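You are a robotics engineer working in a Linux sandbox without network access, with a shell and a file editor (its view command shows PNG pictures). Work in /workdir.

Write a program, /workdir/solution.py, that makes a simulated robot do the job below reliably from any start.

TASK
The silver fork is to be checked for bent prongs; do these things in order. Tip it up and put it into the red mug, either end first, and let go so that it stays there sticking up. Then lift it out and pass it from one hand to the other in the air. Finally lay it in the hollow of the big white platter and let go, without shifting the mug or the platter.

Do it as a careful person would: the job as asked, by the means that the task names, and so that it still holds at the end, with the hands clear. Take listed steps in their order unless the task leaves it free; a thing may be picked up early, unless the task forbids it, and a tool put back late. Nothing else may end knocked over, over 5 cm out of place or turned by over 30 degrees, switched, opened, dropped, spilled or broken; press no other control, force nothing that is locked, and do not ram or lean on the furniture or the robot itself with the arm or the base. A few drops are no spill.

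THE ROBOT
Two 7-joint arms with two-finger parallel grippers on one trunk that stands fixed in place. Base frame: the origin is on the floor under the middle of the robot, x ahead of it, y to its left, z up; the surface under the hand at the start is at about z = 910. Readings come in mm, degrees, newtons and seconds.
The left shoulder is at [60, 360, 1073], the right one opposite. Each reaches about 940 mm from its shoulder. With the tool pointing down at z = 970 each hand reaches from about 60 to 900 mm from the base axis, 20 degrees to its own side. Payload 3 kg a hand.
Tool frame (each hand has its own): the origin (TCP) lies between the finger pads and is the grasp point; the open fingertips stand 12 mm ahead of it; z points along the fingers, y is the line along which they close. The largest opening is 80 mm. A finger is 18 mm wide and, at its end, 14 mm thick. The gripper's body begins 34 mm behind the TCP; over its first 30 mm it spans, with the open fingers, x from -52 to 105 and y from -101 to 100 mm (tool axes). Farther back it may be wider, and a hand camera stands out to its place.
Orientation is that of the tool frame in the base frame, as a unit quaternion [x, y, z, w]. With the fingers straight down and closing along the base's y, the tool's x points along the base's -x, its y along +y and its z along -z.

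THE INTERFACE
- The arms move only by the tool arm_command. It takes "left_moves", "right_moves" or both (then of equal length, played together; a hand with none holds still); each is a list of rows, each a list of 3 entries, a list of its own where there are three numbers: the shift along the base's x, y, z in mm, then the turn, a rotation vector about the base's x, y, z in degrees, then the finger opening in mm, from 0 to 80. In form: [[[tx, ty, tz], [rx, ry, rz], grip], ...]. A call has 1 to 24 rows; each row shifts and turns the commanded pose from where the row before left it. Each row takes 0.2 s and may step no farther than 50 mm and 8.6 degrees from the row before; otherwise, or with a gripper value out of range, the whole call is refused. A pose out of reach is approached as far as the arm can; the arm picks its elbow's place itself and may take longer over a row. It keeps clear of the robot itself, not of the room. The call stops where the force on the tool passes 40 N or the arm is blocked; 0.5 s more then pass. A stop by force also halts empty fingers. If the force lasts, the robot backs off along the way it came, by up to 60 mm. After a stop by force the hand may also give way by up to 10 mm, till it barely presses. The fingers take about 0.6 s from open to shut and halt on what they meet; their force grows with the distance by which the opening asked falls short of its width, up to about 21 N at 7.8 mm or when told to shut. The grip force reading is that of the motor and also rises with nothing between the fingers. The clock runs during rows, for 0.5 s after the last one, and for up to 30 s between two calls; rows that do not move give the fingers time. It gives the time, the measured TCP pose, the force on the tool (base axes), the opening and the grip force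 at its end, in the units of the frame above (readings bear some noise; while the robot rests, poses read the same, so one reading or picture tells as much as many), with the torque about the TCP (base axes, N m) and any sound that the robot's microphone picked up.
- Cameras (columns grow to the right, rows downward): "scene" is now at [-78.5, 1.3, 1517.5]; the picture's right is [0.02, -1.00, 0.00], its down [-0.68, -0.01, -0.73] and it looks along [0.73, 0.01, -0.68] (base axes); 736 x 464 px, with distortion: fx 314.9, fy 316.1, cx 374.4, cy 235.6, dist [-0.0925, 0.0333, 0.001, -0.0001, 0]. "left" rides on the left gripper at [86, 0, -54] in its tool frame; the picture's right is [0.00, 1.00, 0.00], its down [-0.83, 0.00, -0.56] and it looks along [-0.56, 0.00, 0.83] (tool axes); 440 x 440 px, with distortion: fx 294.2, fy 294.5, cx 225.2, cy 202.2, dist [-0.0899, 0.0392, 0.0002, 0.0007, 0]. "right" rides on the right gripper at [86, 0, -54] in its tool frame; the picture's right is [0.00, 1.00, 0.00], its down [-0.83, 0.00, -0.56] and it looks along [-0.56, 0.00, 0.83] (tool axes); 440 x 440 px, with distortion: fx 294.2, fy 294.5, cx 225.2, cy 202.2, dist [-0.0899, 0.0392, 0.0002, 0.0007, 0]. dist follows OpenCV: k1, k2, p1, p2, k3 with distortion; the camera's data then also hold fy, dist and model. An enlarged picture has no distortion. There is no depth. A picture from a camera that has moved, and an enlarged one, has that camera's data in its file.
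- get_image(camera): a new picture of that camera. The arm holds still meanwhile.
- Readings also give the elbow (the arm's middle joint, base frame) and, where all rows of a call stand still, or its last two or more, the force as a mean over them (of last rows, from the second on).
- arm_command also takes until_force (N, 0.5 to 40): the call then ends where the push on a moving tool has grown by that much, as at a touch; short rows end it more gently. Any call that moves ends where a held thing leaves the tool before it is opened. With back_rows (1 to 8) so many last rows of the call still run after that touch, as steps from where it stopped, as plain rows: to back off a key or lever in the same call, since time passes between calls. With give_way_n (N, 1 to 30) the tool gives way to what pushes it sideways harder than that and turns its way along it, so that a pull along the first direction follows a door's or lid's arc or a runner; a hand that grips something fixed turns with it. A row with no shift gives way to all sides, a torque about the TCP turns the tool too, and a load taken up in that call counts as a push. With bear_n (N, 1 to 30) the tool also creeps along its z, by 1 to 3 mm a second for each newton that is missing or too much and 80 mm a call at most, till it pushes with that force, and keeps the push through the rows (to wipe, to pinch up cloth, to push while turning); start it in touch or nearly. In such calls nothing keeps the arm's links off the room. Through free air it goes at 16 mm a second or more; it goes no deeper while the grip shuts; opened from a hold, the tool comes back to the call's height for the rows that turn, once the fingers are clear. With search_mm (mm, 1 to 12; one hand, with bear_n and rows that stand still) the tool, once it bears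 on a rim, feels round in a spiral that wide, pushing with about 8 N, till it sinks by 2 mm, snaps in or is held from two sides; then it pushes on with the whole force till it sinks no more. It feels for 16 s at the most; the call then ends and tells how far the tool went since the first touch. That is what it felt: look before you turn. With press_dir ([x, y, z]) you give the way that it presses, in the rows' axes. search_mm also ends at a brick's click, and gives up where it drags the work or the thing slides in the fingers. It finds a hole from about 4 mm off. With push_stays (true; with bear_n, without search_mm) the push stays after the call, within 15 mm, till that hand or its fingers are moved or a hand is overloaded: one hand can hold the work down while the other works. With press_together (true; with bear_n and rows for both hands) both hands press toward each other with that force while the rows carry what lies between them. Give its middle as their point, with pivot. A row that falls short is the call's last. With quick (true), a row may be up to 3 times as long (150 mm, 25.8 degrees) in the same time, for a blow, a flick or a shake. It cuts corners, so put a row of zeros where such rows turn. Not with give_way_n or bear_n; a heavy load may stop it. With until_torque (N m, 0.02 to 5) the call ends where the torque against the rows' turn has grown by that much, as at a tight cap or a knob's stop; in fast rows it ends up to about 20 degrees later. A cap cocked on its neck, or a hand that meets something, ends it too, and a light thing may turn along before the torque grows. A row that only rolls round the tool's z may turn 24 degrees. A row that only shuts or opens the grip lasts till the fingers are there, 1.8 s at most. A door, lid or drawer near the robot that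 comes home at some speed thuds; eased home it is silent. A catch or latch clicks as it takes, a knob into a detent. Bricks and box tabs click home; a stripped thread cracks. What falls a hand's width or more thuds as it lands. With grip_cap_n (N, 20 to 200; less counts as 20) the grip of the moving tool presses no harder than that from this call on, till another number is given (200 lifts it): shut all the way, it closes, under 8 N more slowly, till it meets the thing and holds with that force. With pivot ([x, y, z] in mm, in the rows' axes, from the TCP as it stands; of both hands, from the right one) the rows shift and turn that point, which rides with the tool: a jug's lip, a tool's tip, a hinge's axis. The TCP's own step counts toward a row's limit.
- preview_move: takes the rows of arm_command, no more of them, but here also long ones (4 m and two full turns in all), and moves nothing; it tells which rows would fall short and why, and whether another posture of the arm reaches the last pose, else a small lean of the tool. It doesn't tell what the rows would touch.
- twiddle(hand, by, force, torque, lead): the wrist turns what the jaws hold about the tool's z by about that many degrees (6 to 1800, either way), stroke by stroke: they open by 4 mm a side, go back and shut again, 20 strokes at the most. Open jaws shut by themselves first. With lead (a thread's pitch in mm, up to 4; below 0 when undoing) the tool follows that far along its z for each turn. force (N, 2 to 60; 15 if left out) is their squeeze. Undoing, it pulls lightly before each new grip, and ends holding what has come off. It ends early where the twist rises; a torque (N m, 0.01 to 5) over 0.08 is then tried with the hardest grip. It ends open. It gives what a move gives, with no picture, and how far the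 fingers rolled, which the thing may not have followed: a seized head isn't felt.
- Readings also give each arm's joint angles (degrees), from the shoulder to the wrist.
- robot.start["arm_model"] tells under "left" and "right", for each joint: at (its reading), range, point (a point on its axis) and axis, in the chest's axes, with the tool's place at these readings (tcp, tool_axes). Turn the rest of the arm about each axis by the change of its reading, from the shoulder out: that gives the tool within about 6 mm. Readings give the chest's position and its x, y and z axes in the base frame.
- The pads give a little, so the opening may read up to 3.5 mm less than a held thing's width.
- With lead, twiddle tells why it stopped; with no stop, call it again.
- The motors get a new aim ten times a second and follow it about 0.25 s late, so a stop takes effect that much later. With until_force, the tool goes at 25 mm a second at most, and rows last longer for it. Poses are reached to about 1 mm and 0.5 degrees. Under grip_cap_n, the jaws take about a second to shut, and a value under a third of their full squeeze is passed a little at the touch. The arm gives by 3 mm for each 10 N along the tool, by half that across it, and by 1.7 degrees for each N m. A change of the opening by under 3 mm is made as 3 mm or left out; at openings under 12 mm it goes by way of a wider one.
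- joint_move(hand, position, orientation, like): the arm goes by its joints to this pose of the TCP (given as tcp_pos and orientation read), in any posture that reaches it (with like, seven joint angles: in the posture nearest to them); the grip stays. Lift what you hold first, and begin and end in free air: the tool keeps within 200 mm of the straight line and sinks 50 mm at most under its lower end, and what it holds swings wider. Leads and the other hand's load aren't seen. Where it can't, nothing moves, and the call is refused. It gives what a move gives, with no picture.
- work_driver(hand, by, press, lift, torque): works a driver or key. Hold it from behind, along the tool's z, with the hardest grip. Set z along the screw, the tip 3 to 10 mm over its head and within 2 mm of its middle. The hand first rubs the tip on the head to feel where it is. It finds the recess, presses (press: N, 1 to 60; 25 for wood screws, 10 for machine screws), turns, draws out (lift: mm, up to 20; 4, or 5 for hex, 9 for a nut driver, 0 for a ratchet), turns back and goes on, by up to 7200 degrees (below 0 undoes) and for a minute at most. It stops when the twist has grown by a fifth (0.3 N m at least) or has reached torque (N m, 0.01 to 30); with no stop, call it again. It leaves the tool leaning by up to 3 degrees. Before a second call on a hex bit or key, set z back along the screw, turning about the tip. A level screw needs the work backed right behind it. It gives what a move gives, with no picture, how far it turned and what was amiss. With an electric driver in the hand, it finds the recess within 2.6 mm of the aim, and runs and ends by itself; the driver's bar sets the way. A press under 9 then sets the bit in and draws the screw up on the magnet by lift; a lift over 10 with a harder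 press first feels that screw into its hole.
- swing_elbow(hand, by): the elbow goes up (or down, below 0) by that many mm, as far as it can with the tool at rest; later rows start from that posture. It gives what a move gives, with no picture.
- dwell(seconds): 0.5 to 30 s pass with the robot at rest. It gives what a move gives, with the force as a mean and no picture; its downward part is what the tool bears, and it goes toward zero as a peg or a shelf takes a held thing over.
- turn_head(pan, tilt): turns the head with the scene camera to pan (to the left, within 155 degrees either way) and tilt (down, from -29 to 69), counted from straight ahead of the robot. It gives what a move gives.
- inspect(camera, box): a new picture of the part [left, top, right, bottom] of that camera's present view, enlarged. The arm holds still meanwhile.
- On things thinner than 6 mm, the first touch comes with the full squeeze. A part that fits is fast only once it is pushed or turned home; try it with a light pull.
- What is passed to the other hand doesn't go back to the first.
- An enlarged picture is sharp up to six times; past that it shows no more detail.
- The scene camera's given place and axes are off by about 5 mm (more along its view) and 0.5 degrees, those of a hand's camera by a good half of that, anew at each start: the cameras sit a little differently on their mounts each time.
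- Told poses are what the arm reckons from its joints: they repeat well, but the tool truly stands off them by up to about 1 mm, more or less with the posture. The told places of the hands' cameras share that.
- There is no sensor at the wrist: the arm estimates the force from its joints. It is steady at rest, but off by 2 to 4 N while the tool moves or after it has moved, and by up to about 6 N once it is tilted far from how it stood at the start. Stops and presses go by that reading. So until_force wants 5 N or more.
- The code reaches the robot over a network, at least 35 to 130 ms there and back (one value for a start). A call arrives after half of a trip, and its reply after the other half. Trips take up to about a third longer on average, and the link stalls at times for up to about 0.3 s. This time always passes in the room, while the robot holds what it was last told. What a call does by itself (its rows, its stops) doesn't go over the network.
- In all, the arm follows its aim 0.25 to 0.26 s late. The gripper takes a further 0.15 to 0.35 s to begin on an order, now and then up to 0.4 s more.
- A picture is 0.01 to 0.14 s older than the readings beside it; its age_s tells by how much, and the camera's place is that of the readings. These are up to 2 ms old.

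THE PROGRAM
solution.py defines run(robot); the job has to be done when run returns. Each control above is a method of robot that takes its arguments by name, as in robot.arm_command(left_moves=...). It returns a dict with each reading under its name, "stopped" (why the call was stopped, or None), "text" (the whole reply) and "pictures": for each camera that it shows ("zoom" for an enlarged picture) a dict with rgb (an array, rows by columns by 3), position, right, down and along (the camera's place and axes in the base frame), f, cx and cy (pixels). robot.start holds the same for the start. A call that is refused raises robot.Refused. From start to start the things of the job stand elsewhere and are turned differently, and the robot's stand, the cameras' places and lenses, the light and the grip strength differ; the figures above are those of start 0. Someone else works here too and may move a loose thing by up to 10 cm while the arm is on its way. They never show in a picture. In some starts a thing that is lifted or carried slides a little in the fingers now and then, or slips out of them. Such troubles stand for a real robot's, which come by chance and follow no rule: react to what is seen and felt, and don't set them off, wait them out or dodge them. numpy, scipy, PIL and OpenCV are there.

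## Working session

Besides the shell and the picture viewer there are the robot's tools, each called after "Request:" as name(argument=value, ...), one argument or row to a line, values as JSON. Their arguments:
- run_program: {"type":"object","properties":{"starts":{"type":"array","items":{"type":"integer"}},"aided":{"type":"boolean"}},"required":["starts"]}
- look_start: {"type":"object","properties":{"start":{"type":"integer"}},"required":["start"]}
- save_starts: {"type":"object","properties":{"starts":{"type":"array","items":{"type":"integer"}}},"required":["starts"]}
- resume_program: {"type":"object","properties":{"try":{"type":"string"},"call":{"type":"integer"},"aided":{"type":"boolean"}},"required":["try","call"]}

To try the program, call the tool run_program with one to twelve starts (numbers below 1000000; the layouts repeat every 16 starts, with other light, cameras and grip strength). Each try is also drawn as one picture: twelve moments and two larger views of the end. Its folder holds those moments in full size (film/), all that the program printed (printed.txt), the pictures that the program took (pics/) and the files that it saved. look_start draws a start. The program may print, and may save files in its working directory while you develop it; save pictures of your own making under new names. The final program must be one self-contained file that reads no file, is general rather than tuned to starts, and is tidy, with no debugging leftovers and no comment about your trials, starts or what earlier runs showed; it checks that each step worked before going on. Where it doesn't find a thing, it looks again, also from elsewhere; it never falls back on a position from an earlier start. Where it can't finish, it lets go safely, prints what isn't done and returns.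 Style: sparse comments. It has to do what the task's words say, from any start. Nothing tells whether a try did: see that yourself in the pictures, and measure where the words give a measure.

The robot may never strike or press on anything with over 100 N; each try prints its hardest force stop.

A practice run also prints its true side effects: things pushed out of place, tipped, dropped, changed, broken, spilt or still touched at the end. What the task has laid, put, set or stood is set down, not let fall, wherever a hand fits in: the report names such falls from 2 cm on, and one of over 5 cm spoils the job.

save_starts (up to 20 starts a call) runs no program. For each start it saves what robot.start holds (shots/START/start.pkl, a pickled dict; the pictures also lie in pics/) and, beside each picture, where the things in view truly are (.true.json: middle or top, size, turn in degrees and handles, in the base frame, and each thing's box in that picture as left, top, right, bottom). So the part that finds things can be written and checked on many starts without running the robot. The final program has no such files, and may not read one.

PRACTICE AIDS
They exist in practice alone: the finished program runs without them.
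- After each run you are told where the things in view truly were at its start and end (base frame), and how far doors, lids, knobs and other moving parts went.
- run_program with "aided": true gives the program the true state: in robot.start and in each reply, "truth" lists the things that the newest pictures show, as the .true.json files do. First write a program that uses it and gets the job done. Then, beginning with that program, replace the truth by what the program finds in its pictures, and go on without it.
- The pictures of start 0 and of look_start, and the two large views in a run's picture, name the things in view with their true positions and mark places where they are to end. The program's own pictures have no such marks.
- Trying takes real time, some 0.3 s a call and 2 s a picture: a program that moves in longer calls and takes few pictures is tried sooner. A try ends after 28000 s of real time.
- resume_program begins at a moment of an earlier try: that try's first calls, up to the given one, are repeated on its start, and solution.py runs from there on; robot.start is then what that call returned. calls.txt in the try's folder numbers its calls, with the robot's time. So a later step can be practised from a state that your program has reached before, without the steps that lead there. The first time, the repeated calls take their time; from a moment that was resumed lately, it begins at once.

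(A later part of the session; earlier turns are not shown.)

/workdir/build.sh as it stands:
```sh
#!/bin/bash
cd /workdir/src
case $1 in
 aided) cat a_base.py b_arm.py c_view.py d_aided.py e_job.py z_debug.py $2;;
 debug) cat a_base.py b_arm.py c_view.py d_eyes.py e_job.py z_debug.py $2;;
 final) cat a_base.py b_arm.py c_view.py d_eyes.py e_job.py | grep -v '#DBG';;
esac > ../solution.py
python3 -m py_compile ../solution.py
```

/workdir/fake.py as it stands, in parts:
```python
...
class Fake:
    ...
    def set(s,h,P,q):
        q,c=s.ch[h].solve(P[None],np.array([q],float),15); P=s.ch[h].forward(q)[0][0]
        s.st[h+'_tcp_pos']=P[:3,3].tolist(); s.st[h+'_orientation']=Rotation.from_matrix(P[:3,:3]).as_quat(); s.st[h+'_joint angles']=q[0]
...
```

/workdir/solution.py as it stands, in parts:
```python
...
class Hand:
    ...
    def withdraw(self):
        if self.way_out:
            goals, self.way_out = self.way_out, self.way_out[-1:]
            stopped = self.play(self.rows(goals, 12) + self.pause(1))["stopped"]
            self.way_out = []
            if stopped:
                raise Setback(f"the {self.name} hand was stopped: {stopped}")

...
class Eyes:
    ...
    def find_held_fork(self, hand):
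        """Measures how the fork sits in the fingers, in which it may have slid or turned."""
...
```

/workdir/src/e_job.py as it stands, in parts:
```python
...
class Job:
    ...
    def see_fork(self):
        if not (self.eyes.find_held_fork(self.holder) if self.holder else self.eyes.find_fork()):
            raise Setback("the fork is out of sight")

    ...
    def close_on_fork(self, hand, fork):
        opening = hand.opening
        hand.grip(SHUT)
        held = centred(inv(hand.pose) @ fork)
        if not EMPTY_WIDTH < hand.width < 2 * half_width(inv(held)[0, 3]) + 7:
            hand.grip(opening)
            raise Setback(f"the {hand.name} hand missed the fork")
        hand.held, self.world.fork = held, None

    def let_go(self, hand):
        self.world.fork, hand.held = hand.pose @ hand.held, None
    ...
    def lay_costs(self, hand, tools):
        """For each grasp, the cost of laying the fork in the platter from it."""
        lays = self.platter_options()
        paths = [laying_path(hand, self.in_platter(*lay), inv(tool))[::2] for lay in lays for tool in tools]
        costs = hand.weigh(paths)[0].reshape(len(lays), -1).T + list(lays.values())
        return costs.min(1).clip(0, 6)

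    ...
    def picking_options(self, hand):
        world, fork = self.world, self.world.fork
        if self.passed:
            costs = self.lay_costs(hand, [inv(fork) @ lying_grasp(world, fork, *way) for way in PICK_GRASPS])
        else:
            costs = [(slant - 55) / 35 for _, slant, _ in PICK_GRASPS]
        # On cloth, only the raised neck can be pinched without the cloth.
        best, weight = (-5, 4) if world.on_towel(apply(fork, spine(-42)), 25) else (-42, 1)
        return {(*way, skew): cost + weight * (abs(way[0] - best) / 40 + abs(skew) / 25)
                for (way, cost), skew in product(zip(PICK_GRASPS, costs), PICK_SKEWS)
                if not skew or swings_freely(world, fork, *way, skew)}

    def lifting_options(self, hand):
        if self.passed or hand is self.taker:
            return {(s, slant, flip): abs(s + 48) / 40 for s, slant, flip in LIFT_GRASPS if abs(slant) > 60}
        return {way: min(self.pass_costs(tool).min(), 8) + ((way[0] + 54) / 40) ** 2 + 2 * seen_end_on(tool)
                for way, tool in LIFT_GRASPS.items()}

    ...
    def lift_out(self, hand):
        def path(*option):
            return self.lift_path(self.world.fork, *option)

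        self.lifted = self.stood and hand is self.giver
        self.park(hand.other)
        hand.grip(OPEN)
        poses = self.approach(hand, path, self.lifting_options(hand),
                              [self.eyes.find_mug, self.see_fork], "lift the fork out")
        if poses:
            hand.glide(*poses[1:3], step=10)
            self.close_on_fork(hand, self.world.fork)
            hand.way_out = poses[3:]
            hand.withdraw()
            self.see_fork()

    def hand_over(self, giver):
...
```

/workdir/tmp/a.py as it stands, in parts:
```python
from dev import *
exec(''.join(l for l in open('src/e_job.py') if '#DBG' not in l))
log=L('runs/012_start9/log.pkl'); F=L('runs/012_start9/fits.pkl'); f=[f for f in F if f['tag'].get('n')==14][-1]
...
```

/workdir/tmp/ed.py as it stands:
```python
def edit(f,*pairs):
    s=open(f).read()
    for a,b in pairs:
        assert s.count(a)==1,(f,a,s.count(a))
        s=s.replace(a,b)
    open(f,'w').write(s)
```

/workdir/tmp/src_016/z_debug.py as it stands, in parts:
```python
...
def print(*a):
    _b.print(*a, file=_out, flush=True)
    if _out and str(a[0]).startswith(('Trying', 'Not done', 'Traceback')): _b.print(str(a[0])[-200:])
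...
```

Request:
run_program(
  starts=[16,19,21,22,24,27],
)

```text
start 16: the program ran to its end; ended at 182 s after 125 calls; force stops 0; side effects: none; picture: runs/017_start16/film.png
truly, at the start (base frame, mm): fork middle [866.0, -143.0, 921.0], turned -8.0 degrees; mug top [735.0, -7.0, 917.0], turned -61.0 degrees; serving platter middle [820.0, 186.0, 924.0], turned 0.0 degrees; mug middle [744.0, -23.0, 957.0], turned -61.0 degrees; tea towel middle [828.0, -443.0, 913.0], its own corners [[661.0, -329.0, 911.0], [663.0, -334.0, 913.0], [670.0, -333.0, 914.0], [674.0, -333.0, 916.0]], 27% lying open
truly, at the end (base frame, mm): fork middle [819.0, 187.0, 927.0], turned -1.0 degrees; mug top [735.0, -7.0, 917.0], turned -61.0 degrees; serving platter middle [820.0, 186.0, 924.0], turned 0.0 degrees
truly, parts that move: top sink unit drawer slides from 0 (shut) to 475 (open) mm: 0 at the start, 0 to 0 on the way, 0 at the end; second sink unit drawer slides from 0 (shut) to 475 (open) mm: 0 at the start, 0 to 0 on the way, 0 at the end; tap lever turns from 0 (shut) to 40 (open) degrees: 0 at the start, 0 to 0 on the way, 0 at the end

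start 19: the program ran to its end; ended at 225 s after 154 calls; force stops 0; side effects: none; picture: runs/017_start19/film.png
truly, at the start (base frame, mm): fork middle [712.0, -149.0, 921.0], turned -93.0 degrees; mug top [952.0, -97.0, 917.0], turned 104.0 degrees; serving platter middle [742.0, 151.0, 924.0], turned 176.0 degrees
truly, at the end (base frame, mm): fork middle [742.0, 151.0, 927.0], turned 175.0 degrees; mug top [952.0, -97.0, 917.0], turned 104.0 degrees; serving platter middle [742.0, 151.0, 924.0], turned 176.0 degrees
truly, parts that move: top sink unit drawer slides from 0 (shut) to 475 (open) mm: 0 at the start, 0 to 0 on the way, 0 at the end; second sink unit drawer slides from 0 (shut) to 475 (open) mm: 0 at the start, 0 to 0 on the way, 0 at the end

start 21: the program ran to its end; ended at 186 s after 128 calls; force stops 0; side effects: none; picture: runs/017_start21/film.png
truly, at the start (base frame, mm): fork middle [629.0, -304.0, 921.0], turned 152.0 degrees; mug top [896.0, -231.0, 917.0], turned -40.0 degrees; serving platter middle [710.0, 72.0, 924.0], turned 148.0 degrees; tea towel middle [778.0, -493.0, 913.0], its own corners [[611.0, -379.0, 911.0], [613.0, -384.0, 913.0], [620.0, -383.0, 914.0], [624.0, -383.0, 916.0]], 27% lying open
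truly, at the end (base frame, mm): fork middle [709.0, 71.0, 927.0], turned 147.0 degrees; mug top [896.0, -231.0, 917.0], turned -40.0 degrees; serving platter middle [710.0, 72.0, 924.0], turned 148.0 degrees
truly, parts that move: top sink unit drawer slides from 0 (shut) to 475 (open) mm: 0 at the start, 0 to 0 on the way, 0 at the end; second sink unit drawer slides from 0 (shut) to 475 (open) mm: 0 at the start, 0 to 0 on the way, 0 at the end; third sink unit drawer slides from 0 (shut) to 475 (open) mm: 0 at the start, 0 to 0 on the way, 0 at the end

start 22: the program ran to its end; ended at 245 s after 168 calls; force stops 0; side effects: none; picture: runs/017_start22/film.png
truly, at the start (base frame, mm): fork middle [503.0, -214.0, 921.0], turned 84.0 degrees; mug top [783.0, -213.0, 917.0], turned -86.0 degrees; serving platter middle [757.0, 45.0, 924.0], turned -100.0 degrees; mug middle [784.0, -231.0, 957.0], turned -86.0 degrees; tea towel middle [778.0, -493.0, 913.0], its own corners [[611.0, -379.0, 911.0], [613.0, -384.0, 913.0], [620.0, -383.0, 914.0], [624.0, -383.0, 916.0]], 27% lying open
truly, at the end (base frame, mm): fork middle [757.0, 44.0, 927.0], turned 80.0 degrees; mug top [783.0, -213.0, 917.0], turned -86.0 degrees; serving platter middle [757.0, 45.0, 924.0], turned -100.0 degrees; mug middle [784.0, -231.0, 957.0], turned -86.0 degrees
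truly, parts that move: top sink unit drawer slides from 0 (shut) to 475 (open) mm: 0 at the start, 0 to 0 on the way, 0 at the end; second sink unit drawer slides from 0 (shut) to 475 (open) mm: 0 at the start, 0 to 0 on the way, 0 at the end
Trying again: the fork slipped out of the right hand.

start 24: the program ran to its end; ended at 194 s after 135 calls; force stops 0; side effects: none; picture: runs/017_start24/film.png
truly, at the start (base frame, mm): fork middle [813.0, -12.0, 921.0], turned -4.0 degrees; mug top [832.0, -159.0, 917.0], turned 88.0 degrees; serving platter middle [807.0, 157.0, 924.0], turned 0.0 degrees; mug middle [833.0, -141.0, 957.0], turned 88.0 degrees
truly, at the end (base frame, mm): fork middle [809.0, 159.0, 927.0], turned -180.0 degrees; mug top [832.0, -159.0, 917.0], turned 88.0 degrees; serving platter middle [807.0, 157.0, 924.0], turned 0.0 degrees
truly, parts that move: top sink unit drawer slides from 0 (shut) to 475 (open) mm: 0 at the start, 0 to 0 on the way, 0 at the end; second sink unit drawer slides from 0 (shut) to 475 (open) mm: 0 at the start, 0 to 0 on the way, 0 at the end; tap spout turns from 0 (shut) to 60 (open) degrees: 0 at the start, 0 to 0 on the way, 0 at the end

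start 27: the program ran to its end; ended at 207 s after 147 calls; force stops 0; side effects: none; picture: runs/017_start27/film.png
truly, at the start (base frame, mm): fork middle [641.0, -171.0, 921.0], turned 81.0 degrees; mug top [738.0, -146.0, 917.0], turned 34.0 degrees; serving platter middle [809.0, 135.0, 924.0], turned 96.0 degrees; mug middle [753.0, -136.0, 957.0], turned 34.0 degrees; tea towel middle [828.0, -443.0, 913.0], its own corners [[661.0, -329.0, 911.0], [663.0, -334.0, 913.0], [670.0, -333.0, 914.0], [674.0, -333.0, 916.0]], 27% lying open
truly, at the end (base frame, mm): fork middle [809.0, 135.0, 927.0], turned -85.0 degrees; mug top [738.0, -146.0, 917.0], turned 34.0 degrees; serving platter middle [809.0, 135.0, 924.0], turned 95.0 degrees; mug middle [753.0, -136.0, 957.0], turned 34.0 degrees
truly, parts that move: top sink unit drawer slides from 0 (shut) to 475 (open) mm: 0 at the start, 0 to 0 on the way, 0 at the end; second sink unit drawer slides from 0 (shut) to 475 (open) mm: 0 at the start, 0 to 0 on the way, 0 at the end; tap spout turns from 0 (shut) to 60 (open) degrees: 0 at the start, 0 to 0 on the way, 0 at the end; tap lever turns from 0 (shut) to 40 (open) degrees: 0 at the start, 0 to 0 on the way, 0 at the end
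Trying again: the fork is out of sight.
```

View /workdir/runs/017_start16/film.png

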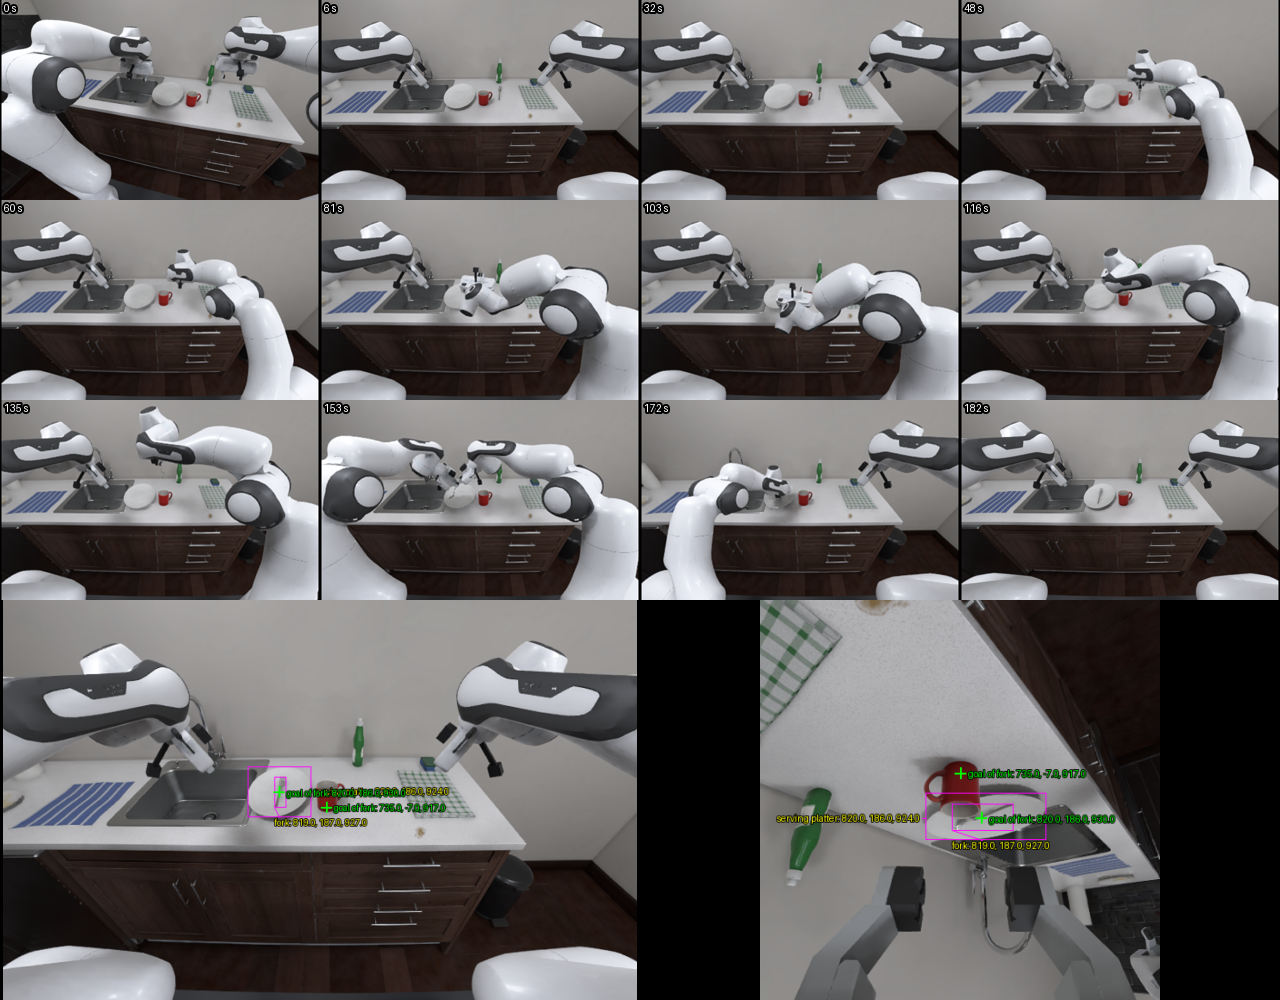

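View /workdir/runs/017_start22/film.png

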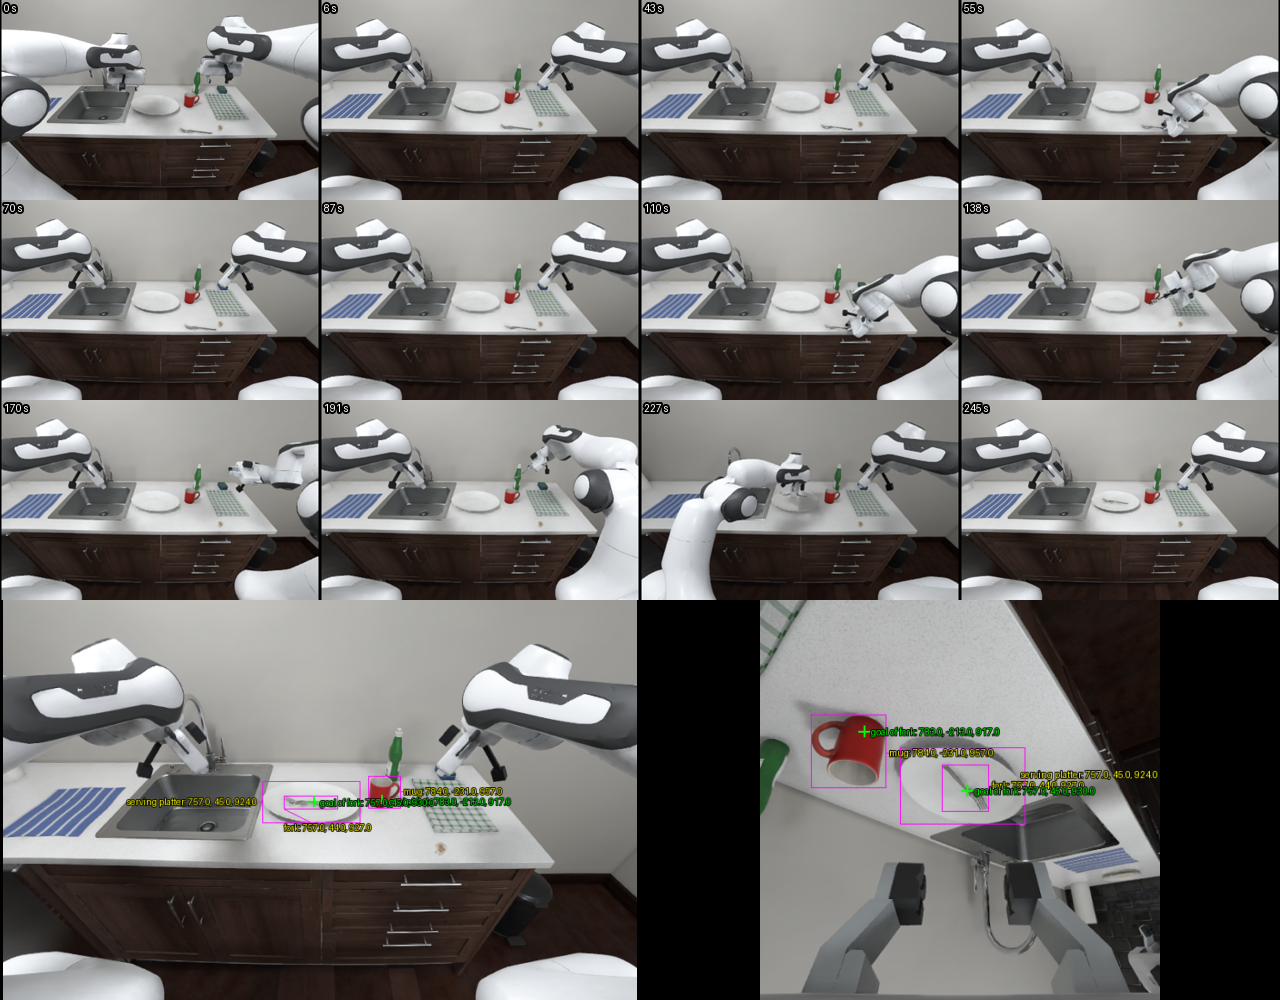

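View /workdir/runs/017_start27/film.png

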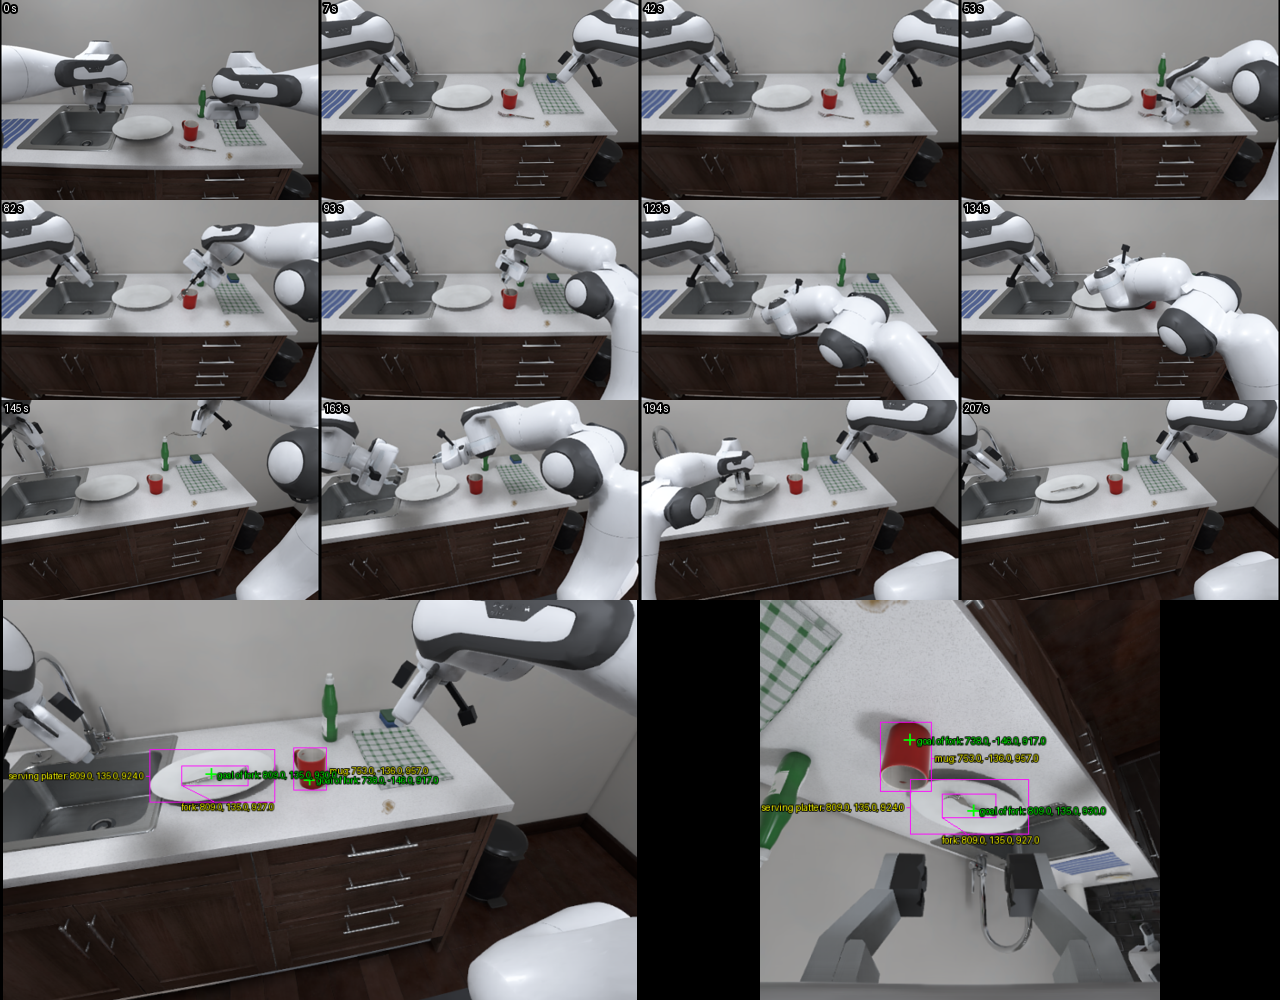

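```bash
cd /workdir; cp solution.py tmp/solution_017.py; ls runs/017_start27; ls runs/017_start27/pics | head -200 | grep png | tr '\n' ' '; cut -c1-150 runs/017_start27/calls.txt | head -160; cat show.py
```

```text
calls.txt
film
film.png
pics
printed.txt
solution.py
000_left.png 000_right.png 000_scene.png 005_scene.png 006_left.png 007_right.png 008_zoom.png 009_zoom.png 010_zoom.png 011_zoom.png 012_zoom.png 013_zoom.png 015_zoom.png 016_zoom.png 017_zoom.png 018_zoom.png 019_zoom.png 020_zoom.png 022_zoom.png 023_zoom.png 029_zoom.png 030_zoom.png 031_zoom.png 032_zoom.png 034_zoom.png 035_zoom.png 036_zoom.png 037_zoom.png 045_zoom.png 046_zoom.png 047_zoom.png 054_zoom.png 055_zoom.png 056_zoom.png 057_zoom.png 059_zoom.png 060_zoom.png 061_zoom.png 062_zoom.png 066_zoom.png 071_zoom.png 072_zoom.png 073_zoom.png 079_zoom.png 080_zoom.png 083_zoom.png 084_zoom.png 089_zoom.png 090_zoom.png 092_scene.png 093_zoom.png 094_zoom.png 095_zoom.png 096_zoom.png 097_zoom.png 104_scene.png 105_zoom.png 106_zoom.png 107_zoom.png 108_zoom.png 109_zoom.png 110_zoom.png 115_zoom.png 116_zoom.png 117_zoom.png 122_zoom.png 123_zoom.png 124_zoom.png 126_zoom.png 127_zoom.png 128_zoom.png 135_zoom.png 136_zoom.png 137_zoom.png 143_zoom.png 144_zoom.png 145_zoom.png 146_zoom.png 147_zoom.png 148_zoom.png 150_zoom.png 151_zoom.png 152_zoom.png 153_zoom.png 154_zoom.png 163_zoom.png 164_zoom.png 165_zoom.png 166_zoom.png 167_zoom.png 168_zoom.png 1 2.9 s joint_move
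2 5.3 s joint_move
3 6.6 s turn_head
4 6.7 s get_image
5 6.7 s get_image
6 6.8 s get_image
7 6.9 s inspect
8 6.9 s inspect
9 8.1 s inspect
10 8.2 s inspect
11 8.3 s inspect
12 13.0 s inspect
13 13.1 s inspect
14 13.1 s inspect
15 13.8 s inspect
16 13.9 s inspect
17 13.9 s inspect
18 32.6 s inspect
19 32.6 s inspect
20 32.7 s inspect
21 42.4 s arm_command
22 45.9 s joint_move
23 48.1 s joint_move
24 48.2 s inspect
25 48.4 s inspect
26 48.5 s inspect
27 48.5 s inspect
28 50.8 s arm_command
29 50.9 s inspect
30 51.1 s inspect
31 51.2 s inspect
32 51.3 s inspect
33 53.4 s arm_command
34 55.3 s arm_command
35 56.3 s arm_command
36 58.2 s arm_command
37 60.8 s arm_command
38 60.8 s inspect
39 60.9 s inspect
40 61.0 s inspect
41 82.2 s joint_move
42 84.3 s joint_move
43 86.5 s joint_move
44 87.5 s joint_move
45 87.6 s inspect
46 88.0 s inspect
47 88.1 s inspect
48 88.1 s inspect
49 90.0 s arm_command
50 90.0 s inspect
51 90.4 s inspect
52 90.4 s inspect
53 90.5 s inspect
54 93.2 s arm_command
55 95.4 s arm_command
56 95.5 s inspect
57 97.5 s arm_command
58 99.7 s arm_command
59 103.2 s dwell
60 103.4 s inspect
61 103.5 s inspect
62 103.6 s inspect
63 113.8 s joint_move
64 115.8 s joint_move
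65 117.8 s joint_move
66 119.0 s joint_move
67 119.1 s inspect
68 119.4 s inspect
69 122.6 s arm_command
70 122.7 s inspect
71 122.9 s inspect
72 126.6 s arm_command
73 128.6 s arm_command
74 131.9 s arm_command
75 132.0 s inspect
76 132.3 s inspect
77 134.3 s turn_head
78 134.4 s get_image
79 134.5 s inspect
80 134.7 s inspect
81 134.7 s inspect
82 135.3 s inspect
83 135.5 s inspect
84 138.6 s joint_move
85 139.7 s joint_move
86 141.6 s joint_move
87 143.4 s joint_move
88 144.6 s turn_head
89 144.7 s get_image
90 144.8 s inspect
91 145.1 s inspect
92 145.2 s inspect
93 145.2 s inspect
94 146.0 s inspect
95 146.1 s inspect
96 148.6 s joint_move
97 155.2 s joint_move
98 157.7 s joint_move
99 157.7 s inspect
100 157.8 s inspect
101 157.9 s inspect
102 160.8 s arm_command
103 163.5 s joint_move
104 165.5 s joint_move
105 165.5 s inspect
106 165.6 s inspect
107 165.7 s inspect
108 167.7 s arm_command
109 167.8 s inspect
110 167.9 s inspect
111 167.9 s inspect
112 170.3 s arm_command
113 172.3 s arm_command
114 174.0 s arm_command
115 176.6 s arm_command
116 177.7 s arm_command
117 177.8 s inspect
118 177.8 s inspect
119 177.9 s inspect
120 181.0 s joint_move
121 183.2 s joint_move
122 186.1 s joint_move
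123 188.7 s joint_move
124 188.8 s inspect
125 188.9 s inspect
126 188.9 s inspect
127 189.6 s inspect
128 189.6 s inspect
129 189.7 s inspect
130 191.7 s arm_command
131 191.8 s inspect
132 192.0 s inspect
133 192.4 s inspect
134 192.5 s inspect
135 192.6 s inspect
136 194.2 s arm_command
137 197.6 s arm_command
138 198.6 s arm_command
139 200.3 s arm_command
140 202.7 s arm_command
141 205.6 s joint_move
142 205.7 s inspect
143 205.7 s inspect
144 205.8 s inspect
145 206.6 s inspect
146 206.7 s inspect
147 206.7 s inspect
from dev import *
H=int(os.environ.get("H",280)); run=sys.argv[1]; log=load(run); F=L(f'runs/{run}/fits.pkl'); ims=[]
link,w,hs=rig(log[0]['state'])
for n in map(int,sys.argv[2:]):
    fs=[f for f in F if f['tag'].get('n')==n]
    for i,e in enumerate(log):
        if e['tag'].get('n')==n:
            f=([f for f in fs if f['upto']>i] or fs[-1:])[0]; link.readings.update(e['state'])
            v=View(e['pic'],Cameras.NAMES.index(e['cam'])); v.pose=v.told@twist(f['errors'][v.camera]); v.mug=f['mug']; v.blockers=np.vstack([h.body() for h in hs.values()])
            W=dict(fork=FORK_WIRES,mug=MUG_WIRES,platter=PLATTER_WIRES)[e['tag']['name']]
            ims.append(draw(v,[(W[::2],f['pose'],(0,255,0))],f"{n} {e['cam']} {f['score']:.2f}",h=H))
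grid(ims[:15],'tmp/v.png',5 if len(ims)>9 else 3,H)
```

```bash
cd /workdir && cat > mont.py <<'E'
import sys,cv2,numpy as np,glob,os
H=int(os.environ.get('H',300)); C=int(os.environ.get('C',4)); run=sys.argv[1]; ims=[]
for n in sys.argv[2:]:
    r=run
    if ':' in n: r,n=n.split(':')
    f=glob.glob(f'/workdir/runs/{r}/pics/{int(n):03d}_*.png')[0]; im=cv2.imread(f); s=H/max(im.shape[:2]); im=cv2.resize(im,None,fx=s,fy=s,interpolation=cv2.INTER_AREA)
    c=np.zeros((H,H,3),np.uint8); c[:im.shape[0],:im.shape[1]]=im[:H,:H]; cv2.putText(c,f'{r[-3:]} {n}',(3,14),0,.45,(0,255,255),1); ims.append(c)
while len(ims)%C: ims.append(ims[0]*0)
cv2.imwrite('/workdir/tmp/v.png',np.vstack([np.hstack(ims[i:i+C]) for i in range(0,len(ims),C)]))
E
./py mont.py 017_start27 71 72 73 80 84 89 90 96 97 108 109 110
```

```text
(no output)
```

View /workdir/tmp/v.png

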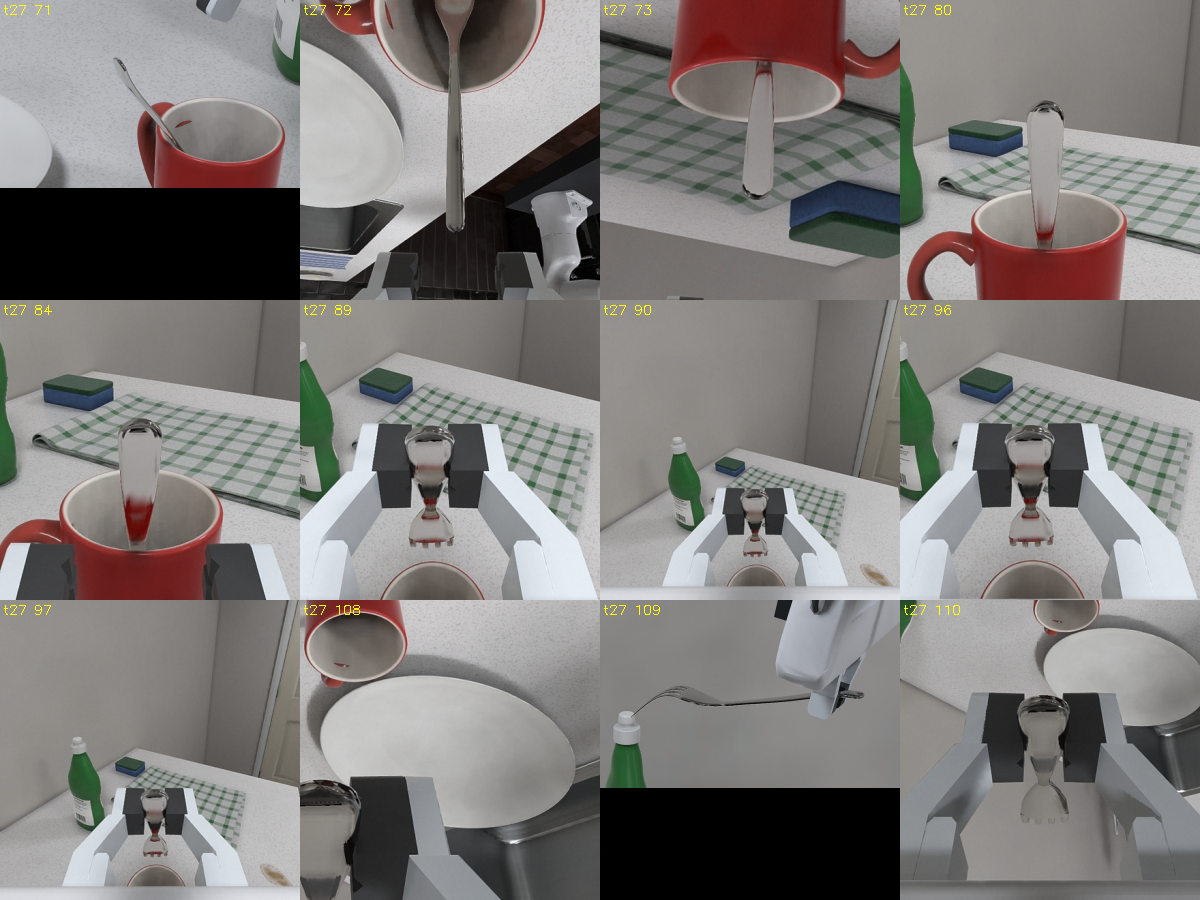

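```bash
cd /workdir && ./py - <<'E'
from tmp.ed import edit
edit('src/e_job.py',
('''            hand.way_out = poses[3:]
            hand.withdraw()
            self.see_fork()
''','''            hand.way_out = poses[3:]
            hand.withdraw()
            self.eyes.find_held_fork(hand)
'''),
('''        hand.held, self.world.fork = held, None
''','''        hand.held, self.world.fork = held, None
        self.passed &= hand is self.taker
'''),
('''        if self.passed:
            costs = self.lay_costs(''','''        if self.passed and hand is self.taker:
            costs = self.lay_costs('''),
('''        if self.passed or hand is self.taker:''','''        if hand is self.taker:'''))
E
./build.sh final; cat > tmp/lint.py <<'E'
import ast,re,collections
s=open('/workdir/solution.py').read(); t=ast.parse(s)
words=collections.Counter(re.findall(r'[A-Za-z_]\w*',s))
names=set()
for n in ast.walk(t):
    if isinstance(n,(ast.FunctionDef,ast.ClassDef)): names.add(n.name)
    if isinstance(n,ast.Name) and isinstance(n.ctx,ast.Store): names.add(n.id)
    if isinstance(n,ast.Attribute) and isinstance(n.ctx,ast.Store): names.add(n.attr)
    if isinstance(n,ast.alias): names.add(n.asname or n.name)
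    if isinstance(n,ast.arg): names.add(n.arg)
print('once:',[n for n in names if words[n]<2])
for f in ast.walk(t):
    if isinstance(f,ast.FunctionDef):
        st={n.id for n in ast.walk(f) if isinstance(n,ast.Name) and isinstance(n.ctx,ast.Store)}|{a.arg for a in f.args.args}
        ld={n.id for n in ast.walk(f) if isinstance(n,ast.Name) and isinstance(n.ctx,ast.Load)}
        if st-ld-{'_','self'}: print('unused in',f.name,st-ld-{'_','self'})
        top={n.name for n in t.body if isinstance(n,ast.FunctionDef)}
        if st&top: print('shadows in',f.name,st&top)
print(collections.Counter(min(len(l)//5*5,130) for l in s.split('\n') if len(l)>99))
for i,l in enumerate(s.split('\n'),1):
    if len(l)>108: print(i,len(l),l)
E
./py tmp/lint.py; grep -n '#' solution.py; (./py fake.py 2 16 17 18 19 20 21 22 23 | cut -c1-220)
```

```text
once: []
shadows in strain {'twist'}
Counter({100: 25, 105: 19, 110: 2})
845 109             scores = sum(rough_scores(view, self.placed(view).pose @ inv(view.told @ twist(draws[:, camera]))
962 111     return sum((view.score(view.soft_edges(3, middle), sketch, poses) for view in views), np.zeros(len(poses)))
1316 109             costs = self.lay_costs(hand, [inv(fork) @ lying_grasp(world, fork, *way) for way in PICK_GRASPS])
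1341 114         costs = np.sort(costs.reshape(len(leans), -1) + list(lifts.values()))[:, :3].clip(0, 10) @ [0.6, 0.3, 0.1]
27:# The fork's frame: x toward the prongs, z out of its face, the origin under its middle.
28:# Columns: place along x, height of the spine, half width.
55:# ---------------------------------------------------------------- geometry
214:# ---------------------------------------------------------------- arms
313:        self.held = None  # the fork's pose in the tool frame
314:        self.way_out = []  # poses that lead from the work at hand back to free air
474:# ---------------------------------------------------------------- ways to hold and set the fork
584:# ---------------------------------------------------------------- pictures
841:        # Each camera may sit too far off for that to have drawn it in.
873:# ---------------------------------------------------------------- finding things
880:# Probes for a thing's colour: toward the camera, sideways, up, and the weight of finding it there.
1163:# ---------------------------------------------------------------- the job
1170:# The left hand's camera, what it looks at (both mirrored for the right), and the head's pan and tilt.
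1197:    # ---- looking
1236:    # ---- parts of steps
1285:    # ---- looking ahead
1319:        # On cloth, only the raised neck can be pinched without the cloth.
1366:    # ---- steps
17 OK 8  l:pick 2.11[-55,55,180,0] l:lay 1.6[14,160]
16 OK 10  l:pick 4.72[50,65,180,-40] l:lay 0.17[0,0]
18 OK 14  l:pick 0.73[-42,105,180,0] l:lay 0.11[0,180]
19 OK 12  l:pick 0.93[-42,90,0,0] l:lay 0.11[0,180]
20 OK 6  l:pick 1.07[-42,55,180,0] l:lay 0.53[0,0]
21 OK 10  l:pick 0.91[-42,90,0,0] l:lay 0.12[0,180]
22 OK 11  l:pick 0.58[-42,105,180,0] l:lay 0.27[0,180]
23 OK 13  l:pick 0.3[-42,105,0,0] l:lay 0.13[0,0]
```

```bash
cd /workdir && for f in a_base b_arm c_view d_eyes e_job; do awk -v f=$f 'length>100 && !/#DBG/ {print f": "$0}' src/$f.py; done
```

```text
a_base:         rises = np.array([(lacks - stations * np.sin(pitch)).max(-1) for pitch in np.radians(pitches)])
b_arm:         """A quick test: can the wrist, circling the tool's axis, come near enough to the shoulder?"""
b_arm:         pose[:3, :3] = Rotation.from_quat(self.link.readings[f"{self.name}_orientation"]).as_matrix()
b_arm:         touched = self.play(self.rows([shift(-Z * depth) @ self.pose], 1.5), until_force=6)["stopped"]
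c_view:         wire(circle(MUG_RADIUS - 1.5, MUG_HEIGHT, around)), wire(circle(MUG_RADIUS - 1, 2, around))])
c_view:         stretch = np.stack([self.project(points + axis) - self.project(points) for axis in (X, Y)], -1)
c_view:         least, first, last = (norm(start + ray * t, axis=-1) for t in (nearest.clip(0, to_rim), 0, to_rim))
c_view:         return (to_rim[..., 0] > 0) & (least < MUG_RADIUS - 2) & (np.maximum(first, last) > MUG_INNER)
d_eyes:         for name in sorted(names, key=lambda name: -seen[name].mean() - 0.15 * (name == "scene"))[:count]:
d_eyes:             offset = np.concatenate([*difference(np.eye(4), inv(guess) @ pose), *(errors - self.errors)])
d_eyes:         scores = sum(rough_scores(self.placed(view), poses) for view in views) - (draws ** 2).sum(1) / 200
d_eyes:         errors, scatter = fit.errors.copy(), 2 * inv(self.certainty) + np.diag(self.PLAY.ravel() / 3) ** 2
d_eyes:             scores = sum(rough_scores(view, self.placed(view).pose @ inv(view.told @ twist(draws[:, camera]))
d_eyes: OVER_MUG = np.vstack([circle(80, 170, np.arange(0, 360, 45)), circle(30, 105, np.arange(0, 360, 90))])
d_eyes: MUG_PROBES = np.vstack([lattice([39], [0], [7, 48, 88], [1]), lattice([22], [-32, 32], [7, 48, 88], [1]),
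d_eyes:                            lattice([0], [-55, 55], [30, 130], [-1]), [[60, 0, 0, -3], [0, 0, 240, -3]]])
d_eyes:     """Poses that put the sketch on some edge, and their scores. Edges that run on beyond count against."""
d_eyes:         return scores if beyond is None else scores - view.score(coarse[view], beyond, poses).clip(0)
d_eyes:     return sum((view.score(view.soft_edges(3, middle), sketch, poses) for view in views), np.zeros(len(poses)))
d_eyes:                 self.accept(self.cameras.fit(FINGER_WIRES, hand.pose, [0.1] * 6, own, blur=1), trust=0.5)
d_eyes:         stayed = fit.pose is not None and former is not None and norm(difference(former, fit.pose)[0]) < 8
d_eyes:         return look_at(self.world.mug, 1) or look_at(tinted_place(self.overview(), RED, MUG_PROBES), 3)
d_eyes:         fits = [self.cameras.fit(FORK_WIRES, guess, self.STANDING, views, spine(-30)) for guess in guesses]
d_eyes:             poses = (guess @ shift(spine(s)) @ turn(np.outer(pitches, Y)) @ turn(np.outer(rolls, along))
e_job: LIFT_GRASPS = grasps((-72, -62, -48, -34), (-110, -90, -75, -55, -38, -20, 0, 20, 38, 55, 75, 100), 1)
e_job: # The left hand's camera, what it looks at (both mirrored for the right), and the head's pan and tilt.
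e_job:             gaps = [self.world.gap(carry(np.array(way), HAND_BALLS)).min() for way in (planned, poses)]
e_job:         paths = [laying_path(hand, self.in_platter(*lay), inv(tool))[::2] for lay in lays for tool in tools]
e_job:             costs = self.lay_costs(hand, [inv(fork) @ lying_grasp(world, fork, *way) for way in PICK_GRASPS])
e_job:             return {(s, slant, flip): abs(s + 48) / 40 for s, slant, flip in LIFT_GRASPS if abs(slant) > 60}
e_job:         return {way: min(self.pass_costs(tool).min(), 8) + ((way[0] + 54) / 40) ** 2 + 2 * seen_end_on(tool)
e_job:         lifts = dict(sorted(self.lifting_options(self.giver).items(), key=lambda item: item[1])[:30])
e_job:         costs = self.giver.weigh([self.lift_path(fork, *lift) for fork in forks for lift in lifts])[0]
e_job:         costs = np.sort(costs.reshape(len(leans), -1) + list(lifts.values()))[:, :3].clip(0, 10) @ [0.6, 0.3, 0.1]
e_job:                 fork = shift(spots[spot]) @ turn(Z * yaw * side) @ turn(Y * dip) @ turn(X * roll) @ level
e_job:         costs = self.taker.weigh(np.stack([forks @ takes @ shift(-Z * 80), forks @ takes], 1))[0] + costs
e_job:         poses = self.approach(hand, path, self.standing_options(), looks, "stand the fork in the mug")
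e_job:         if self.lay(hand, self.in_platter, self.platter_options(), looks, "lay the fork in the platter"):
e_job:         steps = {"standing the fork in the mug": self.stood, "passing it to the other hand": self.passed,
```

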